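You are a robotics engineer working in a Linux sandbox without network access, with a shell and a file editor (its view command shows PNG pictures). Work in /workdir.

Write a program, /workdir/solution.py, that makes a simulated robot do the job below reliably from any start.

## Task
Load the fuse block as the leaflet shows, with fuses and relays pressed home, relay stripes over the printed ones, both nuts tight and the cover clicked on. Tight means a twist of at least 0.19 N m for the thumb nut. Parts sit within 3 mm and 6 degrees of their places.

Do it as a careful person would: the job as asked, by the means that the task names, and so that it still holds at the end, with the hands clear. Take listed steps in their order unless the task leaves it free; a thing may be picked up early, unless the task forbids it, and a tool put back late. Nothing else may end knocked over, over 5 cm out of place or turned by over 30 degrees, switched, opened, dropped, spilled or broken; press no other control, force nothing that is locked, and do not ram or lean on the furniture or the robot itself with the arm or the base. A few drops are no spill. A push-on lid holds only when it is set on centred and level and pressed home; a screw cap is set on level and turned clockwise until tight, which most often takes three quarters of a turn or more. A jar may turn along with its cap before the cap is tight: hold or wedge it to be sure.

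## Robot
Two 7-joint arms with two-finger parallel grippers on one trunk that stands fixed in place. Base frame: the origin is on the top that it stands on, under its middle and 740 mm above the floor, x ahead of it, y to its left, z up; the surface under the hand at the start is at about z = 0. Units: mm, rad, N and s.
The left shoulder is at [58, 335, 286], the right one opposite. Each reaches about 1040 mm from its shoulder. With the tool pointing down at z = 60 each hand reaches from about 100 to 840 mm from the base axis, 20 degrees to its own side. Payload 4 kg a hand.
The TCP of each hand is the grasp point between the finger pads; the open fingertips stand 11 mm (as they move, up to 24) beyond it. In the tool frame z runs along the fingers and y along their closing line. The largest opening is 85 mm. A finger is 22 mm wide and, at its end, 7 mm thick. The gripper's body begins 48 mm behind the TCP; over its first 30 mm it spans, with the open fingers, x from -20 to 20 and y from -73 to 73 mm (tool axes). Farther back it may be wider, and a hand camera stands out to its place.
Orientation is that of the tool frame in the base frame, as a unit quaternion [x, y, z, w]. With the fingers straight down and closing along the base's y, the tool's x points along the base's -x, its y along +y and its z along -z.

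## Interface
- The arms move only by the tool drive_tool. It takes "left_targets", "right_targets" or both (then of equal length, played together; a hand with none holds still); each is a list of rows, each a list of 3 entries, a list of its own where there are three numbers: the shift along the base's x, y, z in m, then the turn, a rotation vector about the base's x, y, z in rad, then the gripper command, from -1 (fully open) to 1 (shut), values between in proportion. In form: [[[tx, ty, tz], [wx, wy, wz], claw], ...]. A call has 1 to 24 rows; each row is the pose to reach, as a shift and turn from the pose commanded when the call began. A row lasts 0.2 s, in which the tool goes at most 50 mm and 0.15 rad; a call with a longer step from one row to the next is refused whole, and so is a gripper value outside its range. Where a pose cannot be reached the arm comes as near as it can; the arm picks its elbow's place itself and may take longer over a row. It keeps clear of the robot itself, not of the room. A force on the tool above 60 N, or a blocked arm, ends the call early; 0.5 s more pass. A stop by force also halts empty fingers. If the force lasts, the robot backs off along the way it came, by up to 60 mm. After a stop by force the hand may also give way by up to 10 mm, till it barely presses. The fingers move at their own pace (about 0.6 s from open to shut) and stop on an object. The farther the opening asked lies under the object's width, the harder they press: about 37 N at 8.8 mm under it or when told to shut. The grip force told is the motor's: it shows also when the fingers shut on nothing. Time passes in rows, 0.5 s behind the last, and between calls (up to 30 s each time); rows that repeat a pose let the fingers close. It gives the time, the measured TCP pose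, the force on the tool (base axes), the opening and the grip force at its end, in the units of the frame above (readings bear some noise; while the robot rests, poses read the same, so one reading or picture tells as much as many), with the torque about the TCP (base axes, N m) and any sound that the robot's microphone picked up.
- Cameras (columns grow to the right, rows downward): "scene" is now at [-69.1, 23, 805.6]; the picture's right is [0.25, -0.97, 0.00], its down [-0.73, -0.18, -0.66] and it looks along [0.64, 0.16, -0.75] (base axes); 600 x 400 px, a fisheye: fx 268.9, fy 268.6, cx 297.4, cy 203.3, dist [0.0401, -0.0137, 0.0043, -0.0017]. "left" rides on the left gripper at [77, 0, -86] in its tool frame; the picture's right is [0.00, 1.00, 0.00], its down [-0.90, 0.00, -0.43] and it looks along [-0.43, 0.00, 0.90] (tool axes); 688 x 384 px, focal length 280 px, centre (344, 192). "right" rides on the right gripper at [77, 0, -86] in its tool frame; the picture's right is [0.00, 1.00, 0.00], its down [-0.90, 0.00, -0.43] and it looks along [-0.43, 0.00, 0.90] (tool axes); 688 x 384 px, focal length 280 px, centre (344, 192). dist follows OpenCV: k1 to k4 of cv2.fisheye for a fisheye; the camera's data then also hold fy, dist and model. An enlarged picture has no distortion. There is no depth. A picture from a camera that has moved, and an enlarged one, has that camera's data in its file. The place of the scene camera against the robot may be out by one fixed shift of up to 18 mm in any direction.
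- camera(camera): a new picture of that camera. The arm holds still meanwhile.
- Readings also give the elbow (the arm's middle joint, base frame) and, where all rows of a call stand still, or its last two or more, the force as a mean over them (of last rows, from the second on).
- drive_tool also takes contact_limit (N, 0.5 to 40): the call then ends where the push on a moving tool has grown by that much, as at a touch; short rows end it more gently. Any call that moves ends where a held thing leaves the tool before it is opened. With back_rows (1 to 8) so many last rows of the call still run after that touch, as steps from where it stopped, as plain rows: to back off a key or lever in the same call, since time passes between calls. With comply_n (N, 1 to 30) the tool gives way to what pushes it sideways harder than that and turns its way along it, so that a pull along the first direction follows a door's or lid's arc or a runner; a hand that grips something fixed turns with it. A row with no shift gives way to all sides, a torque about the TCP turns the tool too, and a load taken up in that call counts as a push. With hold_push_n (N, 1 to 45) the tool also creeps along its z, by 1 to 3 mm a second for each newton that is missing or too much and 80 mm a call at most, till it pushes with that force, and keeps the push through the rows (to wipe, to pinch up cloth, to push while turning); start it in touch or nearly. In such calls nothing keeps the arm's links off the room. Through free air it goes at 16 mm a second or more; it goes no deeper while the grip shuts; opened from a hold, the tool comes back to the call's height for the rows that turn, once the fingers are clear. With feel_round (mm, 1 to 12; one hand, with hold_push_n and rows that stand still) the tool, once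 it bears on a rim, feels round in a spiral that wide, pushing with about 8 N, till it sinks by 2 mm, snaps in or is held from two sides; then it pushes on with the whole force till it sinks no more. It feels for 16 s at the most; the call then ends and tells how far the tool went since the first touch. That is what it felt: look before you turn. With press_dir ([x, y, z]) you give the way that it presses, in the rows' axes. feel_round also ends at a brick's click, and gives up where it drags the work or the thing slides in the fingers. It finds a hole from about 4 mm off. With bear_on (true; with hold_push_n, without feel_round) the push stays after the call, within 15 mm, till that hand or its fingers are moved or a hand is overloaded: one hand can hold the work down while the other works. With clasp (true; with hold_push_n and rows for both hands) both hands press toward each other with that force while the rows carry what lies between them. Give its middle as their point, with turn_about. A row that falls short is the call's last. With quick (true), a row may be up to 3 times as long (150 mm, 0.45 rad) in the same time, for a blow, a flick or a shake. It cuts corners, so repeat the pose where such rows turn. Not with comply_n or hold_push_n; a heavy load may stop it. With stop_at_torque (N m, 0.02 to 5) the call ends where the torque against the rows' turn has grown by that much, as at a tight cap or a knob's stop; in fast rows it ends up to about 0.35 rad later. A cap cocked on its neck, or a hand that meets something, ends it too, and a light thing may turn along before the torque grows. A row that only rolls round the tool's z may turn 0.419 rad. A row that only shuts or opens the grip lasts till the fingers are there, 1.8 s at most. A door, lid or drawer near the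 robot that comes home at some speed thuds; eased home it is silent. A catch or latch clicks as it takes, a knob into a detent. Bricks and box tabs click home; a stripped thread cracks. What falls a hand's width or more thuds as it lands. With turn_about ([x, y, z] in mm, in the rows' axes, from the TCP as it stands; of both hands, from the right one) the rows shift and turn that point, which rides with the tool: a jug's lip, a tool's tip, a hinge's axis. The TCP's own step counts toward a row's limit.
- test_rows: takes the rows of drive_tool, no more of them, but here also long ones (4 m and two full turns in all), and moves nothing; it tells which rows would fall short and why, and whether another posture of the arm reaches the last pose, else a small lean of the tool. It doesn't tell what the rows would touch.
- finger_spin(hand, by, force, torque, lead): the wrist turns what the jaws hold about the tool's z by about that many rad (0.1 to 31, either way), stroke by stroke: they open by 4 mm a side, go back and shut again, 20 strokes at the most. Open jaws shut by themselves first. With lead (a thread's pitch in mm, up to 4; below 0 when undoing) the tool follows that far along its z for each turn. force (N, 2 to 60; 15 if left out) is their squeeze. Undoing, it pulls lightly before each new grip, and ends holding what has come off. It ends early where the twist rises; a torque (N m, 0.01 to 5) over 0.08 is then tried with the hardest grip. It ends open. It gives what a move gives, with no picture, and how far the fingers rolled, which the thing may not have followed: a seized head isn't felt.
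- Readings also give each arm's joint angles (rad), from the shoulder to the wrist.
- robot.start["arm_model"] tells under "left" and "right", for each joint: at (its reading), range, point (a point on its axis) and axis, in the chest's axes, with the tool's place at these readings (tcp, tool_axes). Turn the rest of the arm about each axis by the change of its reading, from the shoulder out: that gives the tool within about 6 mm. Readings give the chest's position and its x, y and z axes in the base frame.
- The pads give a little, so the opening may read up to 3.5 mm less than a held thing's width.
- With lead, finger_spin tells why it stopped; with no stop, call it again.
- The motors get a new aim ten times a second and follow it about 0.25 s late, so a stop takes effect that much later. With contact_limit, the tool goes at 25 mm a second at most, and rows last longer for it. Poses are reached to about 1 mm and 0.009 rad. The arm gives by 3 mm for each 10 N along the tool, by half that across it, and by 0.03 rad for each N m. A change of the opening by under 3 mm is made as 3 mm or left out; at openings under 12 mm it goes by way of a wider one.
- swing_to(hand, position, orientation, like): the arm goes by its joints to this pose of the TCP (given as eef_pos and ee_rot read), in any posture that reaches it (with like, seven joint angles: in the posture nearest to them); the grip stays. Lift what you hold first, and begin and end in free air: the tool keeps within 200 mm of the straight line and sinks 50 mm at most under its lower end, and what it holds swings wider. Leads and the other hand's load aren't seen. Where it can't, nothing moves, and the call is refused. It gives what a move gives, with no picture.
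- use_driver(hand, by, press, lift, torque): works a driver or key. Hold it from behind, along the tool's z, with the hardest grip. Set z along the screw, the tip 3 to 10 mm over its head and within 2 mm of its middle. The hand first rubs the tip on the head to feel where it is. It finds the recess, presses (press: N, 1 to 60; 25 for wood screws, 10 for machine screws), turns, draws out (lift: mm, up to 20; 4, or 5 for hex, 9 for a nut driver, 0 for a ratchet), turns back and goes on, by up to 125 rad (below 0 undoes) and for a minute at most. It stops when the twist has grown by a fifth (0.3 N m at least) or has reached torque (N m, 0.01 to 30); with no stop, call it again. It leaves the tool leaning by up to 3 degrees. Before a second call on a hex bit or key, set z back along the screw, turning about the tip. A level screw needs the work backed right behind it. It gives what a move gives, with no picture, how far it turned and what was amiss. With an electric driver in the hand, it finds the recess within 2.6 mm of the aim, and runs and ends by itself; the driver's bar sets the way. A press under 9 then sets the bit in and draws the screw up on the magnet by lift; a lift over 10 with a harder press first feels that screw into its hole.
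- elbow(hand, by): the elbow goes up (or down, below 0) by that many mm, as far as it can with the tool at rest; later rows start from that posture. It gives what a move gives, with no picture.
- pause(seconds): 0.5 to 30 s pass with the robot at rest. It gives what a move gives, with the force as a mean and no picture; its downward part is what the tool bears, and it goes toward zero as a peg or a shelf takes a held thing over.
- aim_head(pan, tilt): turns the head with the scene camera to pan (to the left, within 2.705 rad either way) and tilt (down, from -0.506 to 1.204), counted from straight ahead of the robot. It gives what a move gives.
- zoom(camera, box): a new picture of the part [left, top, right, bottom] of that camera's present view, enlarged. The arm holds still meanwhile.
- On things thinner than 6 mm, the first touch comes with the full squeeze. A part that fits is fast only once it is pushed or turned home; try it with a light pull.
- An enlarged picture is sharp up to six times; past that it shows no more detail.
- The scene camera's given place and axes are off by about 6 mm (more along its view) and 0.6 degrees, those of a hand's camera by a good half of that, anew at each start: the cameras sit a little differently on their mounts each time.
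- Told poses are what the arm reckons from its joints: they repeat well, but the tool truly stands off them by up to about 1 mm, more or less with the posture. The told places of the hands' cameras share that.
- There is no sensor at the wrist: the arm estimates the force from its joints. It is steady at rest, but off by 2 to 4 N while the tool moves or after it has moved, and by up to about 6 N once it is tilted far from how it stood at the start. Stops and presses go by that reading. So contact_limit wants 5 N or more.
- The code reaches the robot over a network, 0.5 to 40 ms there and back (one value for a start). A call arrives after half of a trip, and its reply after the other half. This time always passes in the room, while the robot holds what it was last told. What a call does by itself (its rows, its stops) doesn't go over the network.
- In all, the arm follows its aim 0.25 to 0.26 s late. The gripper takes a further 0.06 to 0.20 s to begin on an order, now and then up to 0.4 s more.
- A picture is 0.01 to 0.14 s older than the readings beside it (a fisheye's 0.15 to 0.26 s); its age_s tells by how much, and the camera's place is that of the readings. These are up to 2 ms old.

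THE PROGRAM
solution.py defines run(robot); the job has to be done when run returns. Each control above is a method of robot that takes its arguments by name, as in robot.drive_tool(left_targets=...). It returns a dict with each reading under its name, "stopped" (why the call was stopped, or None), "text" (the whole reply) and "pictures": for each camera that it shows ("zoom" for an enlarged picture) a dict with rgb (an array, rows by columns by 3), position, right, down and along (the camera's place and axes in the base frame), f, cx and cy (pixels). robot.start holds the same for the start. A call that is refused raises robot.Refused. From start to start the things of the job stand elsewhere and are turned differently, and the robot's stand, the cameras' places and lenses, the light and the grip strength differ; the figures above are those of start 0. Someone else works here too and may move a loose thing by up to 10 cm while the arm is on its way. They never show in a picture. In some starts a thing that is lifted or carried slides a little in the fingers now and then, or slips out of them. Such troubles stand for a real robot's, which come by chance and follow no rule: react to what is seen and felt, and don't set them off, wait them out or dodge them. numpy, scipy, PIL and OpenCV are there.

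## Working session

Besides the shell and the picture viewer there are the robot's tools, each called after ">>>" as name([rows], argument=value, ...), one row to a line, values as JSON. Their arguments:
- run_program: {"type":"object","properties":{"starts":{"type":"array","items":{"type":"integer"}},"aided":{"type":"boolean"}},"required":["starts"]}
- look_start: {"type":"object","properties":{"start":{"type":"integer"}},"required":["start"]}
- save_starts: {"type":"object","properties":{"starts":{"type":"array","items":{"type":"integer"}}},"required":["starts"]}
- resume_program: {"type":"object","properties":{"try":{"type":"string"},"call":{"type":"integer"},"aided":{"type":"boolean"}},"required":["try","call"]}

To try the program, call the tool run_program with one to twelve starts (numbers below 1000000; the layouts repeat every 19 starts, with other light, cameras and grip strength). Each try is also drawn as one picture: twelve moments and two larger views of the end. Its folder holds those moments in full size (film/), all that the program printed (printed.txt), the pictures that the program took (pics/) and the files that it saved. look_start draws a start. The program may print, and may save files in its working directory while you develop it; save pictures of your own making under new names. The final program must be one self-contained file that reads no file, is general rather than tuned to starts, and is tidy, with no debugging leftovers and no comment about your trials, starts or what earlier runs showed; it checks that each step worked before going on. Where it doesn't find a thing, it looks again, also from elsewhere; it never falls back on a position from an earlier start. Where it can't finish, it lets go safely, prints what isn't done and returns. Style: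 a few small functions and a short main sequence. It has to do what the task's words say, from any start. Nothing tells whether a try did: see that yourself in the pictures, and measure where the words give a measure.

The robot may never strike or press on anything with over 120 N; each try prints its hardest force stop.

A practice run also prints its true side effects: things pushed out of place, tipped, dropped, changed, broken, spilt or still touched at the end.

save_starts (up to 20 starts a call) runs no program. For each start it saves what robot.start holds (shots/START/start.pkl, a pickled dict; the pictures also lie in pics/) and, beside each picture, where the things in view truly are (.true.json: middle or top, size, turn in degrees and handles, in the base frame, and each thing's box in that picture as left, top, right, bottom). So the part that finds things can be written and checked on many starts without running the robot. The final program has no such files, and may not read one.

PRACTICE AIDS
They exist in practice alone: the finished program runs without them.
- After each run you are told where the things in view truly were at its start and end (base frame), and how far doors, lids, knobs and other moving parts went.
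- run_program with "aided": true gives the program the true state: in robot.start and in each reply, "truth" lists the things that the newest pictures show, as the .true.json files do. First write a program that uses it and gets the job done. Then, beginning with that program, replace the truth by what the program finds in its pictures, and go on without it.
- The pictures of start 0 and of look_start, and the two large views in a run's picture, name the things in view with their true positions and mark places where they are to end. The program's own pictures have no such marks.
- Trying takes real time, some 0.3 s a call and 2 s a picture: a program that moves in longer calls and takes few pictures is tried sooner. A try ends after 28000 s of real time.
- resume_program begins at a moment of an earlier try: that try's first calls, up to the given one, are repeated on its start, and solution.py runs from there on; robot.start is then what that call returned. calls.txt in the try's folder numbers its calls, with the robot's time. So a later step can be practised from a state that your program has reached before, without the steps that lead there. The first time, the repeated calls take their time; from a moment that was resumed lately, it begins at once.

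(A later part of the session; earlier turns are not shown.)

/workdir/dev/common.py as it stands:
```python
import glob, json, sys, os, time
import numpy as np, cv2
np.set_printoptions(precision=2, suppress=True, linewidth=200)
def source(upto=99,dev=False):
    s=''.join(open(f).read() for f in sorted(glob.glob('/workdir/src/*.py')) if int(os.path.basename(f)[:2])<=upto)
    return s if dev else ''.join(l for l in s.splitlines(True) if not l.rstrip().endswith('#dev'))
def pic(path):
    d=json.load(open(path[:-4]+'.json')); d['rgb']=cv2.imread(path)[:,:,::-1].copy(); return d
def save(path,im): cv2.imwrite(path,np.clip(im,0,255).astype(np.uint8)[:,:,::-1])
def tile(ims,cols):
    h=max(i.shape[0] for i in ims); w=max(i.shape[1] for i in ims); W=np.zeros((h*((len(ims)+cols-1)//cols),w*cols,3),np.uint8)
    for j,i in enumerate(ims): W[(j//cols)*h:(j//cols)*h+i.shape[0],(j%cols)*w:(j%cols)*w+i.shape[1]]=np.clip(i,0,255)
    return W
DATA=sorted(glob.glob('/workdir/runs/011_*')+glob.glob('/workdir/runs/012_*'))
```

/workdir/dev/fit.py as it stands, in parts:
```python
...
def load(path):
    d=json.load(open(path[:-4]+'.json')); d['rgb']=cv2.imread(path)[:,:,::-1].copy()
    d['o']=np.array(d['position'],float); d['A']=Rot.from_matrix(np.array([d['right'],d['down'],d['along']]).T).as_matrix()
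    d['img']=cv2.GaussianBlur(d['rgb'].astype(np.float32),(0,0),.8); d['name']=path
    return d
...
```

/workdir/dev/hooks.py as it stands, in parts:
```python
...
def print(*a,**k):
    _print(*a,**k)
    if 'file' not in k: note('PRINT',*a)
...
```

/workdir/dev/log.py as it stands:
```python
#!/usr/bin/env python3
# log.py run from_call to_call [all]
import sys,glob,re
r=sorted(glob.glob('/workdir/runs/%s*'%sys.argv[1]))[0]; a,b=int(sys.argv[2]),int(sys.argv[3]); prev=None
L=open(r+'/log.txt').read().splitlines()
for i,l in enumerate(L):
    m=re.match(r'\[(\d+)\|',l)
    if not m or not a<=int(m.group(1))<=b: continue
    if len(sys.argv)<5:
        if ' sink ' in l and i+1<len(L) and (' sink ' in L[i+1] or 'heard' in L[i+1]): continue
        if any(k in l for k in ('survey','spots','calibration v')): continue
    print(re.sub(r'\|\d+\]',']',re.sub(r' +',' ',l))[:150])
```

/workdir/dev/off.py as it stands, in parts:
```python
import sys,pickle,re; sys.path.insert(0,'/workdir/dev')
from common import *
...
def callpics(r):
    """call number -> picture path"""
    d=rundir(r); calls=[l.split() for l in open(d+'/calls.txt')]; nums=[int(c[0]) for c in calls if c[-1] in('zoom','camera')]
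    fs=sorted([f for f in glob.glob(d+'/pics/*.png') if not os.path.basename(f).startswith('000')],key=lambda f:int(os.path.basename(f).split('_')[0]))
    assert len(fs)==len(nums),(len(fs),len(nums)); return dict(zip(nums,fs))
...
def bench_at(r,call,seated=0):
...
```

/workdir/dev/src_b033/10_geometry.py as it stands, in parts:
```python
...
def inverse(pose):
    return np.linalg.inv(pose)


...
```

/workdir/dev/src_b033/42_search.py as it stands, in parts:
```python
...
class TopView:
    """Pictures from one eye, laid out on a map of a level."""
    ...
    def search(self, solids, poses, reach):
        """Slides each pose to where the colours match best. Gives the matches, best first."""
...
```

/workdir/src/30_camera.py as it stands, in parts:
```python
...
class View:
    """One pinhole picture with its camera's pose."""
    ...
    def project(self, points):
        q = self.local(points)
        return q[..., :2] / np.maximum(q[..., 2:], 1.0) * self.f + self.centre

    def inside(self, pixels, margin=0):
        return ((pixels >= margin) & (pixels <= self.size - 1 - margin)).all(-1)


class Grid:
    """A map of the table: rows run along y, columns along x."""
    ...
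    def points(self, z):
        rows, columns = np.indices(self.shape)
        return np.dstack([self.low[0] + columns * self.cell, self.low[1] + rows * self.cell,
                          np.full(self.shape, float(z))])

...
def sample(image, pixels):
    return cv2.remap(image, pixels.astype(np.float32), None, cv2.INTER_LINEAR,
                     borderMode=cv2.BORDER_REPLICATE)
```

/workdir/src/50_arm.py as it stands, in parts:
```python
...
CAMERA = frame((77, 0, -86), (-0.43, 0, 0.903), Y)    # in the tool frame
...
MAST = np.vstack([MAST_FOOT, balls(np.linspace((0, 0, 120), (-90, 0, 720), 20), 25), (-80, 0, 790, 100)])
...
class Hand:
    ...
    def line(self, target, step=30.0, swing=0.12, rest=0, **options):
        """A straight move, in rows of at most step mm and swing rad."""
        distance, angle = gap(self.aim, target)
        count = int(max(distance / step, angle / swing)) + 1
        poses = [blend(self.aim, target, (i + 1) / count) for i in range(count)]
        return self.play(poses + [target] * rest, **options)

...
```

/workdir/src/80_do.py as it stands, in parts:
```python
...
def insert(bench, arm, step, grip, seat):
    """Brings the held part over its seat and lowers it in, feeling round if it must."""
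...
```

View /workdir/pics/m.png

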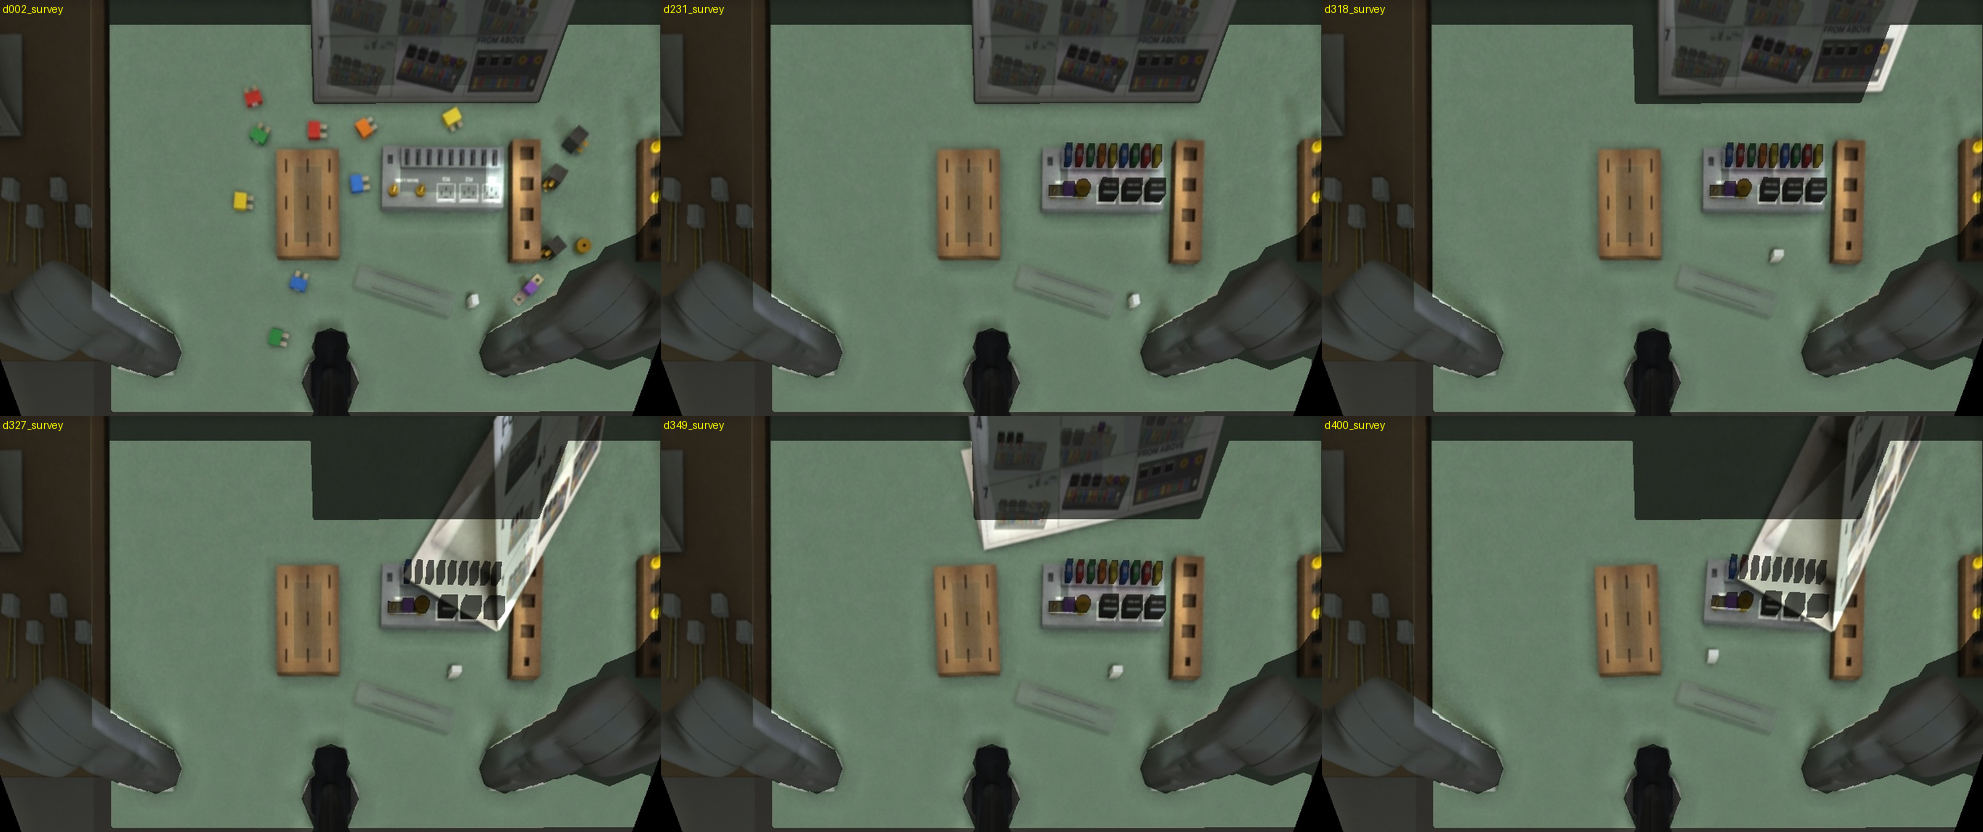

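```bash
cd /workdir; python3 dev/log.py 041_start47 2253 2540 all | cut -c1-150 | head -90
```

```text
[2253] find 0.76
[2253] survey d276 [ 377.9 -206.5 0. 0. 0. 89.3] cpu 126.65
[2253] spots 117@150,-263 41@382,-309
[2258] examine d277 q 0.52 at [ 147.9 -261.9 25.5] up [0. 0. 1.] 117.35 0.49937418 0
[2265] examine d278 q 0.41 at [ 386.9 -310.4 18.8] up [0. 1. 0.] 92.5 0.24673985 9
[2265] spots 117@150,-263 41@382,-309
[2272] examine d279 q 0.35 at [ 147.5 -264.3 25.5] up [0. 0. 1.] -94.18 -0.23661454 0
[2279] examine d280 q 0.33 at [ 380.5 -312.9 9. ] up [0. 1. 0.] 87.3 0.16355309 0
[2283] spots 149@73,-442 -105@144,-256
[2286] examine d281 q 0.0 at [ 97.5 -454.5 25.5] up [0. 0. 1.] -148.58 -0.57498723 0
[2290] spots 47@388,-310
[2296] spots
[2302] spots 265@379,-105 189@400,-111
[2305] examine d282 q 0.32 at [ 343.5 -120.7 18.7] up [0. 1. 0.] 1.45 0.0035777371 9
[2308] examine d283 q 0.22 at [ 378.7 -124.5 34.9] up [0. 0. 1.] 18.83 0.066599794 9
[2311] spots 81@-57,30
[2320] swing refused
[2324] examine d284 q 0.12 at [-70.4 50. 9. ] up [0. 1. 0.] 10.35 0.018922865 0
[2334] spots 171@148,-262 56@345,-307
[2337] examine d285 q 0.4 at [ 387.3 -310.1 18.6] up [0. 1. 0.] 76.3 0.18975064 9
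[2340] spots 80@376,-295 73@371,-273 52@397,-306
[2343] examine d286 q 0.32 at [ 385.2 -310.5 19.1] up [0. 1. 0.] 187.6 0.47595623 9
[2346] examine d287 q 0.71 at [ 351. -253.7 34.3] up [0. 0. 1.] 0.0 0.0 9
[2349] spots 113@385,-125 105@389,-155 99@401,-134
[2352] examine d288 q 0.15 at [ 385.3 -161.5 15.7] up [1. 0. 0.] 323.02 0.6554881 9
[2355] examine d289 q 0.11 at [ 407. -148.6 9. ] up [0. 1. 0.] -13.82 -0.039512888 0
[2358] examine d290 q 0.26 at [ 380.3 -152.6 9. ] up [0. 1. 0.] 43.9 0.120796755 0
[2363] spots
[2366] spots
[2371] spots 105@-57,-433 -109@136,-255 -133@66,-447
[2375] examine d291 q 0.3 at [ -60.3 -400.5 34.5] up [0. 0. 1.] 24.0 0.042274818 9
[2382] examine d292 q 0.16 at [ 137.2 -255.6 9. ] up [0. 1. 0.] -100.55 -0.24401648 0
[2390] spots 186@593,-451 111@377,-167 109@574,-434 107@553,-404 91@379,-182 75@409,-131
[2394] examine d293 q 0.0 at [ 617.5 -427. 25.5] up [0. 0. 1.] -55.95 -0.098889425 0
[2398] examine d294 q 0.45 at [ 404.7 -204.6 17.8] up [0. 1. 0.] 113.41 0.24606703 9
[2402] examine d295 q 0.03 at [ 598.3 -409.7 25.5] up [0. 0. 1.] 3.3 0.005164321 0
[2405] examine d296 q 0.19 at [ 542.4 -385.3 9. ] up [0. 1. 0.] 19.79 0.031886637 0
[2409] examine d297 q 0.26 at [ 378.7 -200.4 33.4] up [0. 0. 1.] 327.11 0.54265255 9
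[2412] examine d298 q 0.24 at [ 387. -181.7 27.2] up [1. 0. 0.] 170.03 0.22988142 22
[2418] spots
[2425] spots 198@388,-116 28@358,-117
[2428] examine d299 q 0.25 at [ 386.6 -112.2 9. ] up [0. 1. 0.] 279.49 0.4864131 0
[2431] examine d300 q 0.26 at [ 373.5 -111.5 9. ] up [0. 1. 0.] 354.07 0.6261204 0
[2434] spots
[2443] spots 50@159,-274 41@357,-316
[2448] examine d301 q 0.12 at [ 135.4 -251.9 9. ] up [0. 1. 0.] -132.42 -0.30480137 0
[2455] examine d302 q 0.24 at [ 378.1 -298.1 20. ] up [0. 1. 0.] 183.24 0.34599876 9
[2458] spots 272@658,-448 202@620,-427 159@595,-412 159@404,-306 108@385,-307 94@400,-265 69@377,-267 52@365,-232
[2461] examine d303 q 0.02 at [ 628.9 -421.5 15.2] up [1. 0. 0.] 18.65 0.026664378 9
[2464] examine d304 q 0.03 at [ 614.2 -415.8 15.7] up [1. 0. 0.] 11.7 0.017153835 9
[2467] examine d305 q 0.03 at [ 589.9 -401.5 6. ] up [1. 0. 0.] 18.7 0.030822225 0
[2470] examine d306 q 0.3 at [ 403.8 -291.1 9. ] up [0. 1. 0.] 20.92 0.050463025 0
[2473] examine d307 q 0.29 at [ 399.9 -298. 9. ] up [0. 1. 0.] 74.42 0.12476875 0
[2476] examine d308 q 0.31 at [ 385.1 -278.2 46.3] up [0. 0. 1.] 284.72 0.4429015 22
[2479] examine d309 q 0.37 at [ 379.9 -268.7 17.1] up [0. 1. 0.] 165.7 0.26033473 9
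[2482] spots 495@640,131 448@619,98 419@575,56 397@661,167 379@562,47 353@592,77 252@604,49 105@407,-126
[2489] examine d310 q 0.0 at [664. 154.5 25.5] up [0. 0. 1.] -137.55 -0.2678943 0
[2492] examine d311 q 0.19 at [596. 121.1 6. ] up [1. 0. 0.] 467.1 0.7406055 0
[2496] examine d312 q 0.0 at [588.5 32.5 9. ] up [0. 1. 0.] -94.05 -0.20635118 0
[2500] examine d313 q 0.0 at [685. 143.5 6. ] up [1. 0. 0.] 6.55 0.010899707 0
[2504] examine d314 q 0.09 at [598.3 20.4 14.2] up [1. 0. 0.] 20.38 0.032935757 9
[2507] examine d315 q 0.0 at [616. 56.5 9. ] up [0. 1. 0.] -304.08 -0.6444484 0
[2510] examine d316 q 0.0 at [628. 25. 9.] up [0. 1. 0.] 10.34 0.022842037 0
[2513] spots
[2516] spots
[2516] PLAN fuse puller right w 12.0 m 6 z [-0.47 -0.16 -0.87] landing (array([ 230., -230., 0.]), array([0., 0., 1.]))
[2524] pick d317 q 0.47 at [ 147.4 -260.6 23.7] up [0. 0. 1.] 2 [ 0.11 -0.08 0.99]
[2539] find 0.75
[2539] survey d318 [ 377.9 -206.5 0. 0. 0. 89.3] cpu 148.82
[2539] spots 373@655,-458 344@565,-429 286@625,-453 278@582,-437 129@232,-228 41@382,-309
```

```bash
cd /workdir; cat > dev/t28.py <<'E'
import sys; sys.path.insert(0,'/workdir/dev')
from off import *
r='041_start47'; P=callpics(r); ims=[]
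for c in sorted(P):
    if 2250<=c<=2540:
        p=pic(P[c]); v=View(p)
        g=Grid((300,-520),(720,150),2.0); t=TopView([v],g,0)
        edge=t.seen[:,(490-300)//2:(530-300)//2].mean()
        if edge>0.35:
            px=v.project(g.points(0)); im=sample(v.rgb,px)*v.inside(px)[...,None]
            im=np.ascontiguousarray(np.rot90(im)[:,::-1]).astype(np.uint8); cv2.putText(im,str(c),(5,20),0,0.7,(255,255,0),2)
            cv2.line(im,(0,(720-520)//2),(335,(720-520)//2),(255,0,255)); ims.append(im)
while len(ims)%5: ims.append(ims[0]*0)
cv2.imwrite('/workdir/pics/m.png',np.vstack([np.hstack(ims[i:i+5]) for i in range(0,len(ims),5)])[...,::-1])
E
python3 dev/t28.py
```

```text
(no output)
```

View /workdir/pics/m.png

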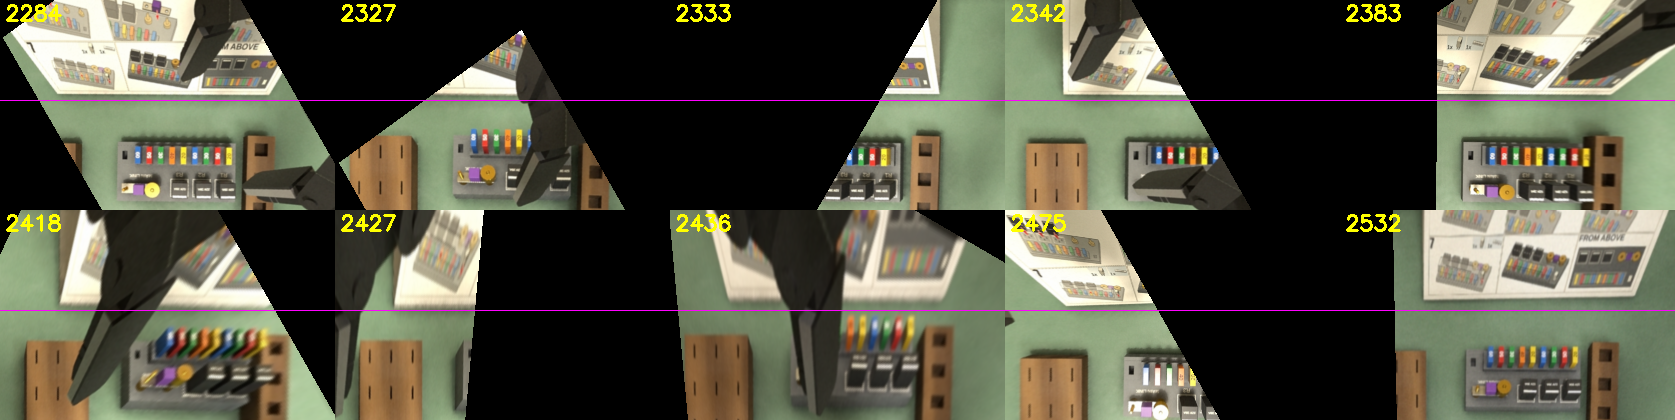

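```bash
cd /workdir; cat > dev/t28.py <<'E'
import sys; sys.path.insert(0,'/workdir/dev')
from off import *
r='041_start47'; P=callpics(r); ims=[]
for c in sorted(P):
    if 2380<=c<=2480:
        p=pic(P[c]); v=View(p); t=v.told@inverse(CAMERA)
        print(c,'tcp',t[:3,3].round(),'z',t[:3,2].round(2),'x',t[:3,0].round(2),'f',round(v.f))
        im=cv2.resize(p['rgb'],(344,192)); cv2.putText(im,str(c),(5,20),0,0.7,(255,255,0),2); ims.append(im)
while len(ims)%5: ims.append(ims[0]*0)
cv2.imwrite('/workdir/pics/m.png',np.vstack([np.hstack(ims[i:i+5]) for i in range(0,len(ims),5)])[...,::-1])
E
python3 dev/t28.py; sed -n 2415,2440p runs/041_start47/calls.txt | tr '\n' ';'
```

```text
2383 tcp [ 420. -130.  197.] z [ 0.   -0.17 -0.99] x [ 0.    0.99 -0.17] f 282
2387 tcp [ 615. -486.  114.] z [-0.08  0.14 -0.99] x [ 0.49 -0.86 -0.16] f 639
2391 tcp [ 414. -187.  114.] z [-0.14  0.08 -0.99] x [ 0.85 -0.5  -0.16] f 637
2395 tcp [ 575. -475.  114.] z [ 0.    0.17 -0.99] x [-0.   -0.99 -0.17] f 638
2398 tcp [ 554. -445.  114.] z [ 0.    0.17 -0.99] x [-0.   -0.99 -0.17] f 637
2402 tcp [ 400. -218.  114.] z [-0.08  0.14 -0.99] x [ 0.49 -0.85 -0.16] f 640
2405 tcp [ 430. -166.  114.] z [-0.08  0.14 -0.99] x [ 0.49 -0.85 -0.16] f 638
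2411 tcp [257. 409. 199.] z [-0.14  0.08 -0.99] x [ 0.85 -0.49 -0.16] f 282
2418 tcp [121.  86. 197.] z [ 0.08 -0.14 -0.99] x [-0.49  0.86 -0.17] f 282
2421 tcp [389. -74. 114.] z [ 0.01 -0.17 -0.99] x [ 0.    0.99 -0.17] f 636
2424 tcp [359. -76. 115.] z [ 0.01 -0.17 -0.99] x [ 0.    0.99 -0.17] f 638
2427 tcp [ 85. 182. 197.] z [ 0.14  0.08 -0.99] x [-0.85 -0.49 -0.16] f 282
2436 tcp [  85. -182.  199.] z [ 0.15 -0.08 -0.99] x [-0.86  0.49 -0.17] f 282
2441 tcp [ 196. -295.  116.] z [-0.14  0.08 -0.99] x [ 0.86 -0.49 -0.16] f 638
2448 tcp [ 377. -279.  114.] z [-0.08 -0.15 -0.99] x [ 0.49  0.85 -0.17] f 638
2451 tcp [ 470. -373.  197.] z [-0.08 -0.15 -0.99] x [ 0.49  0.85 -0.17] f 282
2454 tcp [ 638. -483.  115.] z [ 0.09  0.14 -0.99] x [-0.49 -0.86 -0.17] f 638
2457 tcp [ 600. -462.  114.] z [ 0.09  0.14 -0.99] x [-0.49 -0.86 -0.17] f 637
2460 tcp [ 575. -447.  115.] z [ 0.09  0.14 -0.99] x [-0.49 -0.86 -0.17] f 637
2463 tcp [ 405. -346.  114.] z [ 0.    0.16 -0.99] x [ 0.   -0.99 -0.16] f 638
2466 tcp [ 386. -348.  114.] z [ 0.    0.16 -0.99] x [ 0.   -0.99 -0.16] f 638
2469 tcp [ 400. -305.  114.] z [ 0.    0.16 -0.99] x [ 0.   -0.99 -0.16] f 637
2472 tcp [ 379. -307.  114.] z [ 0.    0.16 -0.99] x [ 0.   -0.99 -0.16] f 638
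2475 tcp [469. -85. 196.] z [-0.08  0.14 -0.99] x [ 0.49 -0.86 -0.17] f 281
2415 3944.7 s swing_to;2416 3947.2 s swing_to;2417 3948.0 s drive_tool;2418 3948.0 s zoom;2419 3950.8 s swing_to;2420 3951.5 s drive_tool;2421 3951.5 s zoom;2422 3952.6 s swing_to;2423 3953.4 s drive_tool;2424 3953.4 s zoom;2425 3958.0 s swing_to;2426 3958.8 s drive_tool;2427 3958.8 s zoom;2428 3961.7 s swing_to;2429 3964.4 s swing_to;2430 3967.1 s swing_to;2431 3967.8 s drive_tool;2432 3970.6 s swing_to;2433 3973.2 s swing_to;2434 3975.9 s swing_to;2435 3976.6 s drive_tool;2436 3976.6 s zoom;2437 3978.9 s swing_to;2438 3987.4 s swing_to;2439 3988.9 s swing_to;2440 3989.6 s drive_tool;
```

View /workdir/pics/m.png

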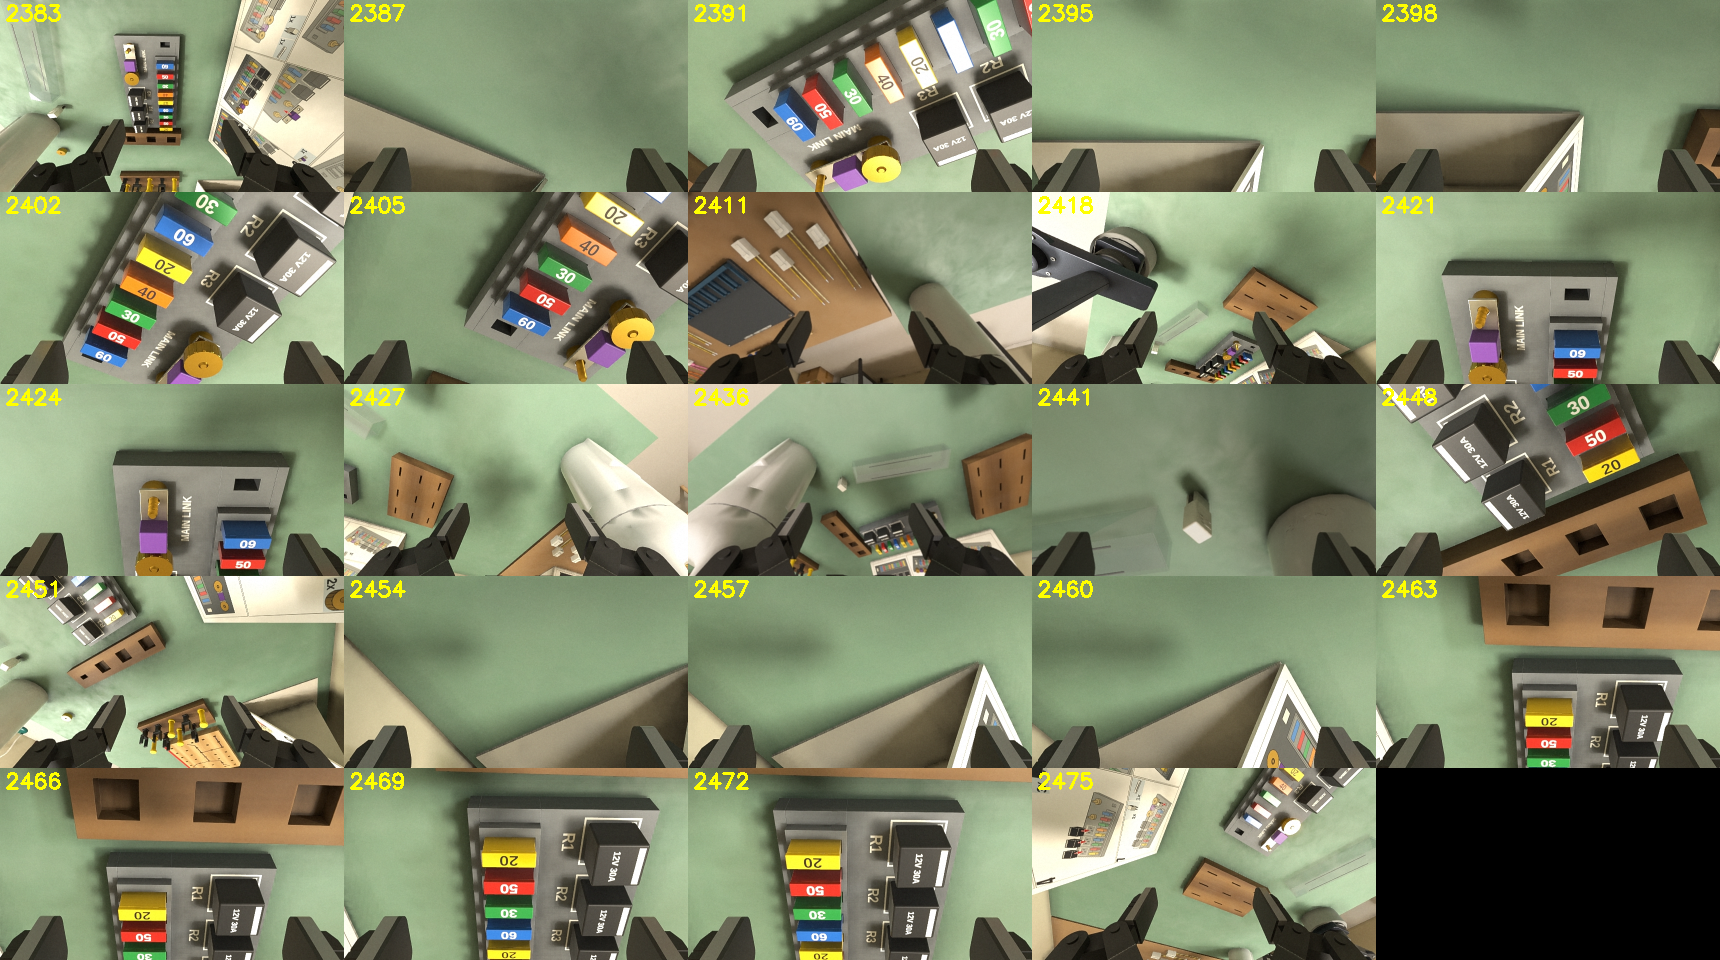

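```bash
cd /workdir; cat > dev/t28.py <<'E'
import sys; sys.path.insert(0,'/workdir/dev')
from off import *
r='041_start47'; P=callpics(r); ims=[]
f,b=bench_at(r,43,0); room=b.arms[0].room[len(MAST):,:3]; print(b.arms[0].wall, room[room[:,2]==0][[0,5,20,-10,-5,-1]].round())
for c in (2342,2383,2427,2436,2451,2475):
    p=pic(P[c]); v=View(p); im=p['rgb'].copy()
    for a in v.project(room[::2]): cv2.circle(im,tuple(a.astype(int).tolist()),1,(255,0,255),-1)
    cv2.putText(im,str(c),(5,20),0,0.7,(255,255,0),2); ims.append(im)
cv2.imwrite('/workdir/pics/m.png',np.vstack([np.hstack(ims[i:i+3]) for i in range(0,len(ims),3)])[...,::-1])
E
python3 dev/t28.py; cat shots/9/pics/*scene*.true.json | python3 -c "
import json,sys
d=json.load(sys.stdin)
for t in (d if isinstance(d,list) else d.get('things',d)): print(str(t)[:230])" | head -40
```

```text
find 0.85
find 0.84
712.5 [[ 666. -440.    0.]
 [ 530. -380.    0.]
 [ 530. -200.    0.]
 [ 528.  -80.    0.]
 [ 528.  -20.    0.]
 [ 530.   28.    0.]]
{'name': 'fuse block', 'centre': [378.0, -208.0, 23.0], 'size': [224.0, 112.0, 45.0], 'yaw': 89.0, 'tilt': 0, 'foot_top_z': [0.0, 45.0], 'box': [310, 184, 379, 220]}
{'name': 'main fuse link', 'centre': [175.0, -374.0, 8.0], 'size': [68.0, 18.0, 15.0], 'yaw': 136.0, 'tilt': 0, 'foot_top_z': [0.0, 15.0], 'box': [396, 243, 409, 262]}
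{'name': 'fuse puller', 'centre': [147.0, -262.0, 19.0], 'size': [12.0, 18.0, 38.0], 'yaw': 99.0, 'tilt': 0, 'foot_top_z': [0.0, 38.0], 'box': [370, 258, 379, 268]}
{'name': 'yellow fuse', 'centre': [341.0, 164.0, 5.0], 'size': [9.0, 30.0, 35.0], 'yaw': -95.0, 'tilt': 89, 'foot_top_z': [0.0, 9.0], 'box': [230, 217, 241, 226]}
{'name': 'red fuse', 'centre': [541.0, 147.0, 5.0], 'size': [9.0, 30.0, 35.0], 'yaw': 17.0, 'tilt': 89, 'foot_top_z': [0.0, 9.0], 'box': [238, 168, 246, 178]}
{'name': 'green fuse', 'centre': [470.0, 131.0, 5.0], 'size': [9.0, 30.0, 35.0], 'yaw': -29.0, 'tilt': 89, 'foot_top_z': [0.0, 9.0], 'box': [240, 183, 251, 195]}
{'name': 'blue fuse', 'centre': [192.0, 59.0, 5.0], 'size': [9.0, 30.0, 35.0], 'yaw': -19.0, 'tilt': 89, 'foot_top_z': [0.0, 9.0], 'box': [263, 256, 275, 268]}
{'name': 'yellow fuse', 'centre': [492.0, -231.0, 5.0], 'size': [9.0, 30.0, 35.0], 'yaw': -151.0, 'tilt': 89, 'foot_top_z': [0.0, 9.0], 'box': [339, 171, 350, 180]}
{'name': 'orange fuse', 'centre': [481.0, -68.0, 5.0], 'size': [9.0, 30.0, 35.0], 'yaw': -57.0, 'tilt': 89, 'foot_top_z': [0.0, 9.0], 'box': [295, 177, 306, 187]}
{'name': 'green fuse', 'centre': [83.0, 98.0, 5.0], 'size': [9.0, 30.0, 35.0], 'yaw': -104.0, 'tilt': 89, 'foot_top_z': [0.0, 9.0], 'box': [251, 291, 265, 302]}
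{'name': 'red fuse', 'centre': [474.0, 24.0, 5.0], 'size': [9.0, 30.0, 35.0], 'yaw': -91.0, 'tilt': 89, 'foot_top_z': [0.0, 9.0], 'box': [271, 181, 280, 189]}
{'name': 'blue fuse', 'centre': [374.0, -56.0, 5.0], 'size': [9.0, 30.0, 35.0], 'yaw': -82.0, 'tilt': 89, 'foot_top_z': [0.0, 9.0], 'box': [295, 203, 306, 212]}
{'name': 'relay', 'centre': [445.0, -459.0, 14.0], 'size': [28.0, 28.0, 38.0], 'yaw': -131.0, 'tilt': 90, 'foot_top_z': [0.0, 28.0], 'box': [399, 174, 410, 187]}
{'name': 'relay', 'centre': [244.0, -411.0, 14.0], 'size': [28.0, 28.0, 38.0], 'yaw': 131.0, 'tilt': 90, 'foot_top_z': [0.0, 28.0], 'box': [403, 223, 416, 236]}
{'name': 'relay', 'centre': [375.0, -414.0, 14.0], 'size': [28.0, 28.0, 38.0], 'yaw': 149.0, 'tilt': 90, 'foot_top_z': [0.0, 28.0], 'box': [395, 190, 406, 203]}
{'name': 'thumb nut', 'centre': [253.0, -472.0, 7.0], 'size': [26.0, 26.0, 14.0], 'yaw': 74.0, 'tilt': 0, 'foot_top_z': [0.0, 14.0], 'box': [419, 222, 428, 230]}
```

View /workdir/pics/m.png

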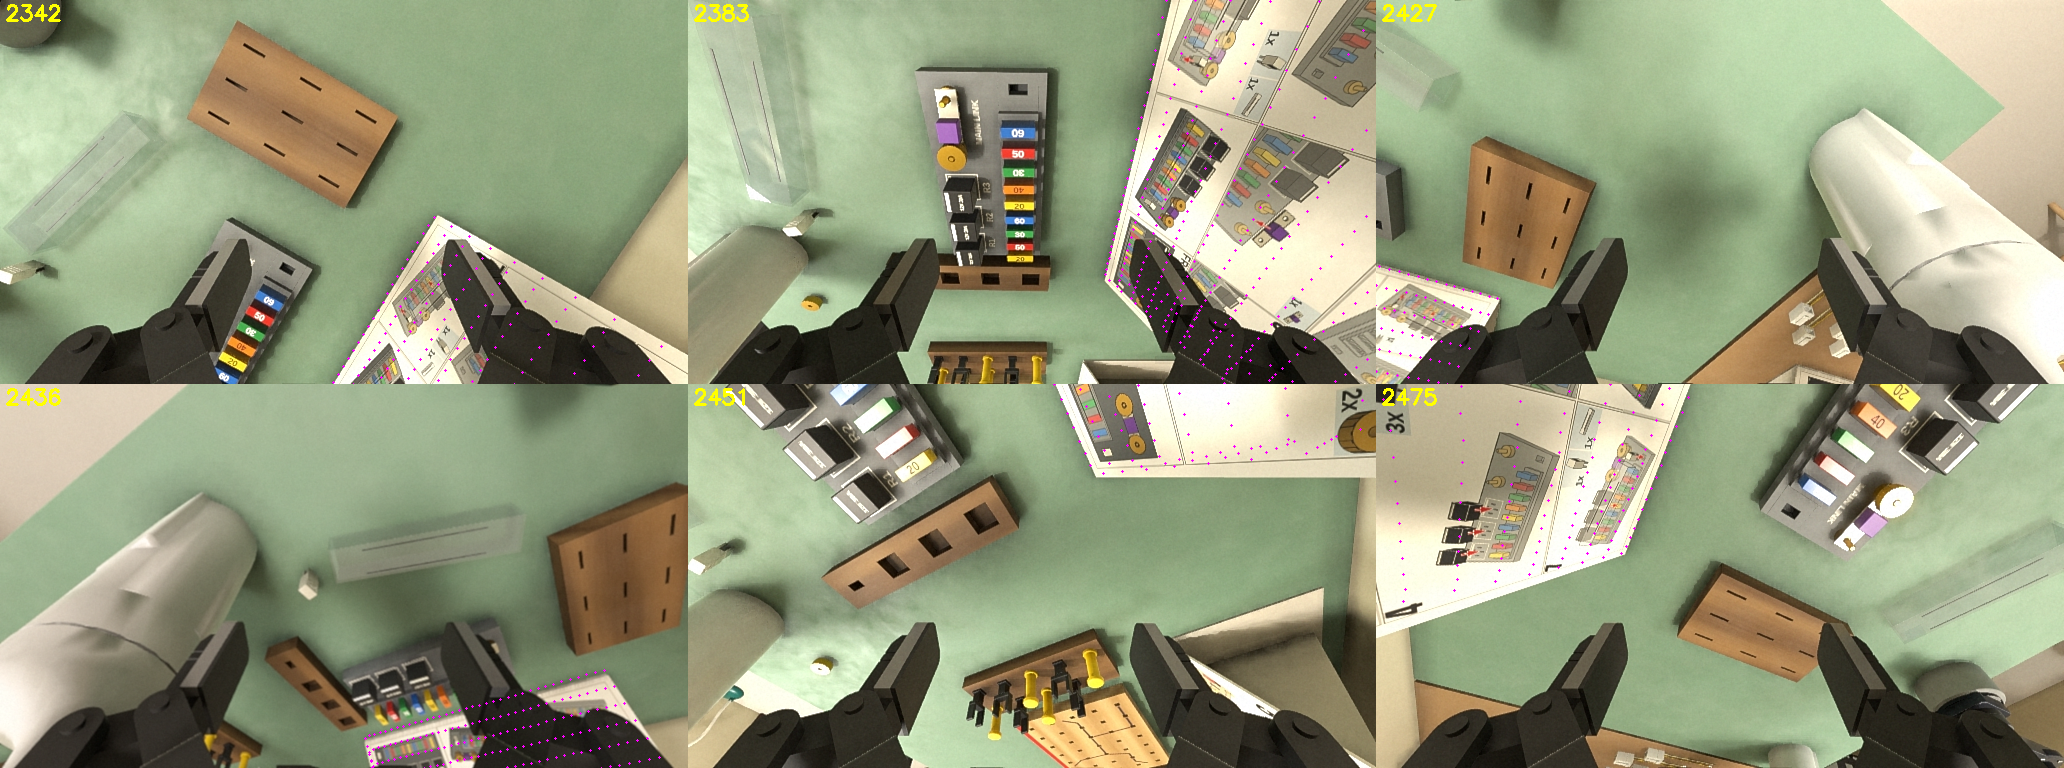

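```bash
cd /workdir; cat > dev/strokes.py <<'E'
import sys,re,glob,numpy as np
for d in sorted(glob.glob('/workdir/runs/%s*'%sys.argv[1])):
    rounds=[]; cur=[]
    for l in open(d+'/log.txt'):
        if ' holder ' in l: rounds.append('\n   '+l.split()[2][0])
        m=re.search(r'stroke (\S+) (\S+) (\S+) \[[^\]]*\] (\S+) ',l)
        if m: cur.append((float(m.group(1)),float(m.group(4))))
        elif cur and ('seated' in l or 'PRINT' in l):
            a=np.array(cur); rounds.append('%.1f/%.2f'%tuple(np.median(a,0))); cur=[]
    print(d[-7:],*rounds)
E
python3 dev/strokes.py 041
```

```text
start38 
   r 0.2/0.01 0.6/0.08 0.7/0.07 0.5/0.12 0.9/0.08 1.0/0.09 1.1/0.12 0.8/0.13 3.5/0.12 
   r 5.0/0.15 
   r 0.4/0.02 0.4/0.03 0.6/0.14 0.8/0.14 0.8/0.18 1.4/0.31 2.5/0.26 2.5/0.38 4.9/0.41
start39 
   l 0.1/0.04 0.2/0.12 0.3/0.08 0.2/0.12 0.4/0.09 0.2/0.05 0.3/0.09 0.5/0.08 3.8/0.16 
   l 0.2/0.09 0.3/0.14 0.4/0.17 0.3/0.09 0.3/0.06 0.4/0.10 0.3/0.11 0.4/0.03 4.4/0.26
start40 
   l 0.2/0.09 0.2/0.17 0.2/0.15 0.2/0.11 0.2/0.17 0.2/0.10 0.4/0.10 0.4/0.08 3.2/0.20 
   l 0.4/0.12 0.2/0.14 0.6/0.17 0.4/0.07 0.3/0.14 0.4/0.14 0.5/0.17 0.6/0.14 5.5/0.46
start41 
   r 0.4/-0.17 0.4/-0.15 0.6/-0.21 0.6/-0.21 0.6/-0.28 0.9/-0.22 1.1/-0.15 0.9/-0.17 4.8/0.07 
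   r 0.6/-0.16 0.8/-0.18 0.9/-0.24 0.8/-0.19 0.9/-0.16 1.2/-0.12 1.0/-0.14 1.2/-0.17 4.7/-0.09
start42 
   l 0.6/-0.15 0.6/-0.09 0.8/-0.08 0.7/-0.04 0.7/-0.09 0.6/-0.01 0.8/-0.09 0.8/-0.04 3.5/0.43 
   l 0.6/-0.04 0.8/-0.02 0.8/-0.12 0.6/-0.08 0.8/-0.04 0.8/0.01 0.8/-0.01 0.9/0.03 3.3/0.24
start44 
   l 0.5/0.05 0.6/0.00 0.7/-0.01 0.8/0.02 0.9/-0.02 0.6/0.01 0.6/0.01 0.8/0.01 3.8/0.01 
   l 0.4/0.09 0.9/0.06 0.6/0.08 0.3/0.01 0.4/-0.04 0.8/0.03 0.6/-0.07 0.3/0.05 3.9/0.06
start45 
   l 0.2/-0.04 0.3/-0.01 0.6/0.07 0.6/0.06 0.2/0.04 0.6/0.06 0.3/-0.03 0.5/0.06 2.2/0.17 3.5/0.15 
   l 0.3/0.04 0.8/0.04 0.1/0.07 0.6/0.03 0.3/0.10 0.4/0.01 0.2/-0.01 0.2/-0.04 4.0/0.01
start46 
   l 0.3/-0.08 0.3/-0.07 0.2/-0.08 0.2/-0.11 0.2/-0.03 0.4/-0.05 0.3/-0.01 0.8/-0.04 2.0/-0.04 
   l 4.9/0.20 
   l 0.2/-0.06 0.2/-0.04 0.3/0.02 0.2/-0.02 0.3/-0.03 0.2/0.01 0.3/-0.04 0.5/-0.10 4.3/0.07
start47 
   r 0.2/0.12 0.3/0.10 0.2/0.11 0.1/0.08 0.3/0.13 0.4/0.16 0.5/0.18 0.2/0.14 1.6/0.10 1.9/0.33 2.0/0.42 2.3/0.55 2.3/0.61 2.5/0.60 2.7/0.62 2.7/0.70 
   r 2.8/0.59
start50 
   l 0.1/0.07 0.2/-0.07 0.2/0.02 0.2/0.09 0.2/0.17 0.5/0.03 0.2/0.07 0.2/0.06 3.3/0.45 
   l 0.3/0.12 0.3/0.13 0.2/0.14 0.3/0.07 0.3/0.12 0.6/0.06 0.5/0.03 0.8/0.06 4.0/0.33
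start51 
   l 0.2/-0.01 0.2/-0.05 0.2/-0.04 0.2/-0.03 0.2/0.04 0.3/-0.04 0.3/-0.11 0.7/-0.06 2.0/0.14 4.3/-0.01 
   l 0.2/-0.07 0.2/-0.04 0.2/-0.09 0.2/-0.06 0.3/-0.06 0.2/-0.10 0.5/-0.08 0.8/-0.12 4.5/0.10
start53 
   l 0.2/0.03 0.2/0.08 0.2/0.06 0.2/0.08 0.2/0.05 0.3/0.07 0.3/0.04 0.1/0.04 4.0/0.45 
   l 0.2/0.04 0.2/0.07 0.5/0.09 0.2/0.06 0.3/0.10 0.3/0.10 0.8/0.12 0.6/0.08 4.5/0.37
```

```bash
cd /workdir; python3 dev/log.py 041_start47 1660 1960 all | cut -c1-130 | head -60
```

```text
[1664] find 0.75
[1664] survey d182 [ 378.1 -206.6 0. 0. 0. 89.3] cpu 88.47
[1664] spots 157@445,-617 65@348,-614
[1667] examine d183 q 0.41 at [ 424. -599.6 20.5] up [1. 0. 0.] 191.44 0.6430508 9
[1670] examine d184 q 0.47 at [ 340.3 -597.6 35.4] up [1. 0. 0.] 224.17 0.6447339 22
[1670] spots 157@445,-617 65@348,-614
[1673] examine d185 q 0.34 at [ 423.1 -604.6 13. ] up [1. 0. 0.] 151.67 0.5271641 0
[1676] examine d186 q 0.36 at [ 342.9 -597.3 37. ] up [1. 0. 0.] 151.98 0.33423156 22
[1679] spots 226@21,-496 199@-12,-441 187@-10,-523 183@3,-435 170@-24,-531 168@70,-444 168@-26,-432 162@33,-481
[1683] examine d187 q 0.0 at [ 5. -497.5 13. ] up [1. 0. 0.] -156.6 -0.5506343 0
[1686] examine d188 q 0.0 at [ -22. -423. 13.] up [1. 0. 0.] -168.0 -0.5714314 0
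[1689] examine d189 q 0.0 at [ -31.5 -502.5 13. ] up [1. 0. 0.] -166.8 -0.595292 0
[1692] examine d190 q 0.0 at [ -27. -513. 13.] up [1. 0. 0.] -140.0 -0.54475087 0
[1695] examine d191 q 0.02 at [ -47.8 -411.4 13. ] up [1. 0. 0.] -157.75 -0.525311 0
[1700] spots 299@176,-76 186@170,-416 177@280,-103 44@320,-344 -71@427,-8 -90@437,-344
[1707] examine d192 q 0.0 at [155.5 -61. 13. ] up [1. 0. 0.] -149.8 -0.56915236 0
[1714] examine d193 q 0.0 at [ 177.5 -401.5 13. ] up [1. 0. 0.] -178.3 -0.5929545 0
[1718] examine d194 q 0.0 at [ 289. -124. 13.] up [1. 0. 0.] -153.4 -0.5711136 0
[1721] examine d195 q 0.39 at [ 341.7 -342.2 13. ] up [1. 0. 0.] -52.25 -0.2400247 0
[1724] examine d196 q 0.15 at [429.1 21.6 36.4] up [1. 0. 0.] 34.55 0.10385292 22
[1727] examine d197 q 0.16 at [ 445.4 -352.8 13. ] up [1. 0. 0.] -53.93 -0.15881795 0
[1732] spots
[1739] spots 90@295,56 78@318,44 63@360,38 44@420,32
[1747] examine d198 q 0.0 at [316.5 62.5 13. ] up [1. 0. 0.] -67.75 -0.19581802 0
[1750] examine d199 q 0.0 at [337. 63.5 13. ] up [1. 0. 0.] -35.75 -0.09449236 0
[1753] examine d200 q 0.0 at [381. 59.5 13. ] up [1. 0. 0.] -92.87 -0.3454803 0
[1756] examine d201 q 0.0 at [399. 21.5 13. ] up [1. 0. 0.] -96.52 -0.4038585 0
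[1764] spots
[1773] spots 60@415,-352 45@361,-175 41@351,-349 40@402,-334 -41@241,-335 -83@148,-272
[1780] examine d202 q 0.14 at [ 380.9 -339.9 23.3] up [1. 0. 0.] -69.03 -0.18252727 9
[1783] examine d203 q 0.36 at [ 342.5 -173.5 19.5] up [0. 0. 1.] 7.89 0.016685577 9
[1786] examine d204 q 0.12 at [ 347.4 -334.5 35.9] up [1. 0. 0.] -48.09 -0.1081295 22
[1789] examine d205 q 0.16 at [ 368.3 -333.2 34.8] up [1. 0. 0.] -32.9 -0.06798582 22
[1792] examine d206 q 0.2 at [ 240. -333.1 13. ] up [1. 0. 0.] 39.94 0.10290045 0
[1800] examine d207 q 0.0 at [ 169.5 -292.5 13. ] up [1. 0. 0.] -135.13 -0.5402926 0
[1807] spots 88@427,-618 44@329,-615 -4@428,-589 -40@245,-579 -48@290,-576
[1810] examine d208 q 0.26 at [ 430.1 -598.1 34.4] up [1. 0. 0.] 213.2 0.6406351 22
[1813] examine d209 q 0.21 at [ 338.6 -597.5 35.1] up [1. 0. 0.] 184.35 0.51565665 22
[1816] examine d210 q 0.34 at [ 431.2 -597.5 33.9] up [1. 0. 0.] 215.44 0.61223257 22
[1819] examine d211 q 0.04 at [ 269.4 -619.6 21.8] up [1. 0. 0.] -0.0 -1.0501251e-17 9
[1822] examine d212 q 0.3 at [ 336. -602. 21.8] up [1. 0. 0.] 147.41 0.5302405 9
[1826] spots 14@377,-116
[1829] examine d213 q 0.08 at [ 377.5 -123.5 13. ] up [1. 0. 0.] -85.69 -0.2319142 0
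[1836] spots
[1839] spots
[1844] spots 539@12,-424 503@48,-408 464@-9,-433 306@-33,-438 49@339,-618 -34@243,-574 -40@270,-574 -111@84,-444
[1848] examine d214 q 0.02 at [ -54.2 -417. 13. ] up [1. 0. 0.] -84.15 -0.2718053 0
[1852] examine d215 q 0.34 at [ 337.3 -593.4 35.8] up [1. 0. 0.] 322.21 0.6544985 22
[1855] examine d216 q 0.13 at [ 255.8 -615. 21.3] up [1. 0. 0.] -42.01 -0.1612654 9
[1858] examine d217 q 0.05 at [ 236.5 -623.6 34.9] up [1. 0. 0.] -108.69 -0.29130846 22
[1861] spots 150@380,-302 38@358,-310 -72@328,-80 -76@413,-6
[1864] examine d218 q 0.17 at [ 380.8 -298.5 13. ] up [1. 0. 0.] 136.18 0.34432936 0
[1867] examine d219 q 0.25 at [ 378. -298.5 13. ] up [1. 0. 0.] 94.07 0.25409973 0
[1870] examine d220 q 0.16 at [ 347.9 -121.1 23.9] up [1. 0. 0.] -56.55 -0.12944083 9
[1873] examine d221 q 0.13 at [425.6 13.7 21.3] up [1. 0. 0.] 57.38 0.13092245 9
[1879] spots
[1886] spots 121@403,-125 114@136,-219
[1889] examine d222 q 0.06 at [ 376.3 -113.5 21.7] up [1. 0. 0.] -17.14 -0.037214726 9
[1897] examine d223 q 0.01 at [ 116. -238.3 13. ] up [1. 0. 0.] -202.67 -0.5980262 0
[1906] spots
```

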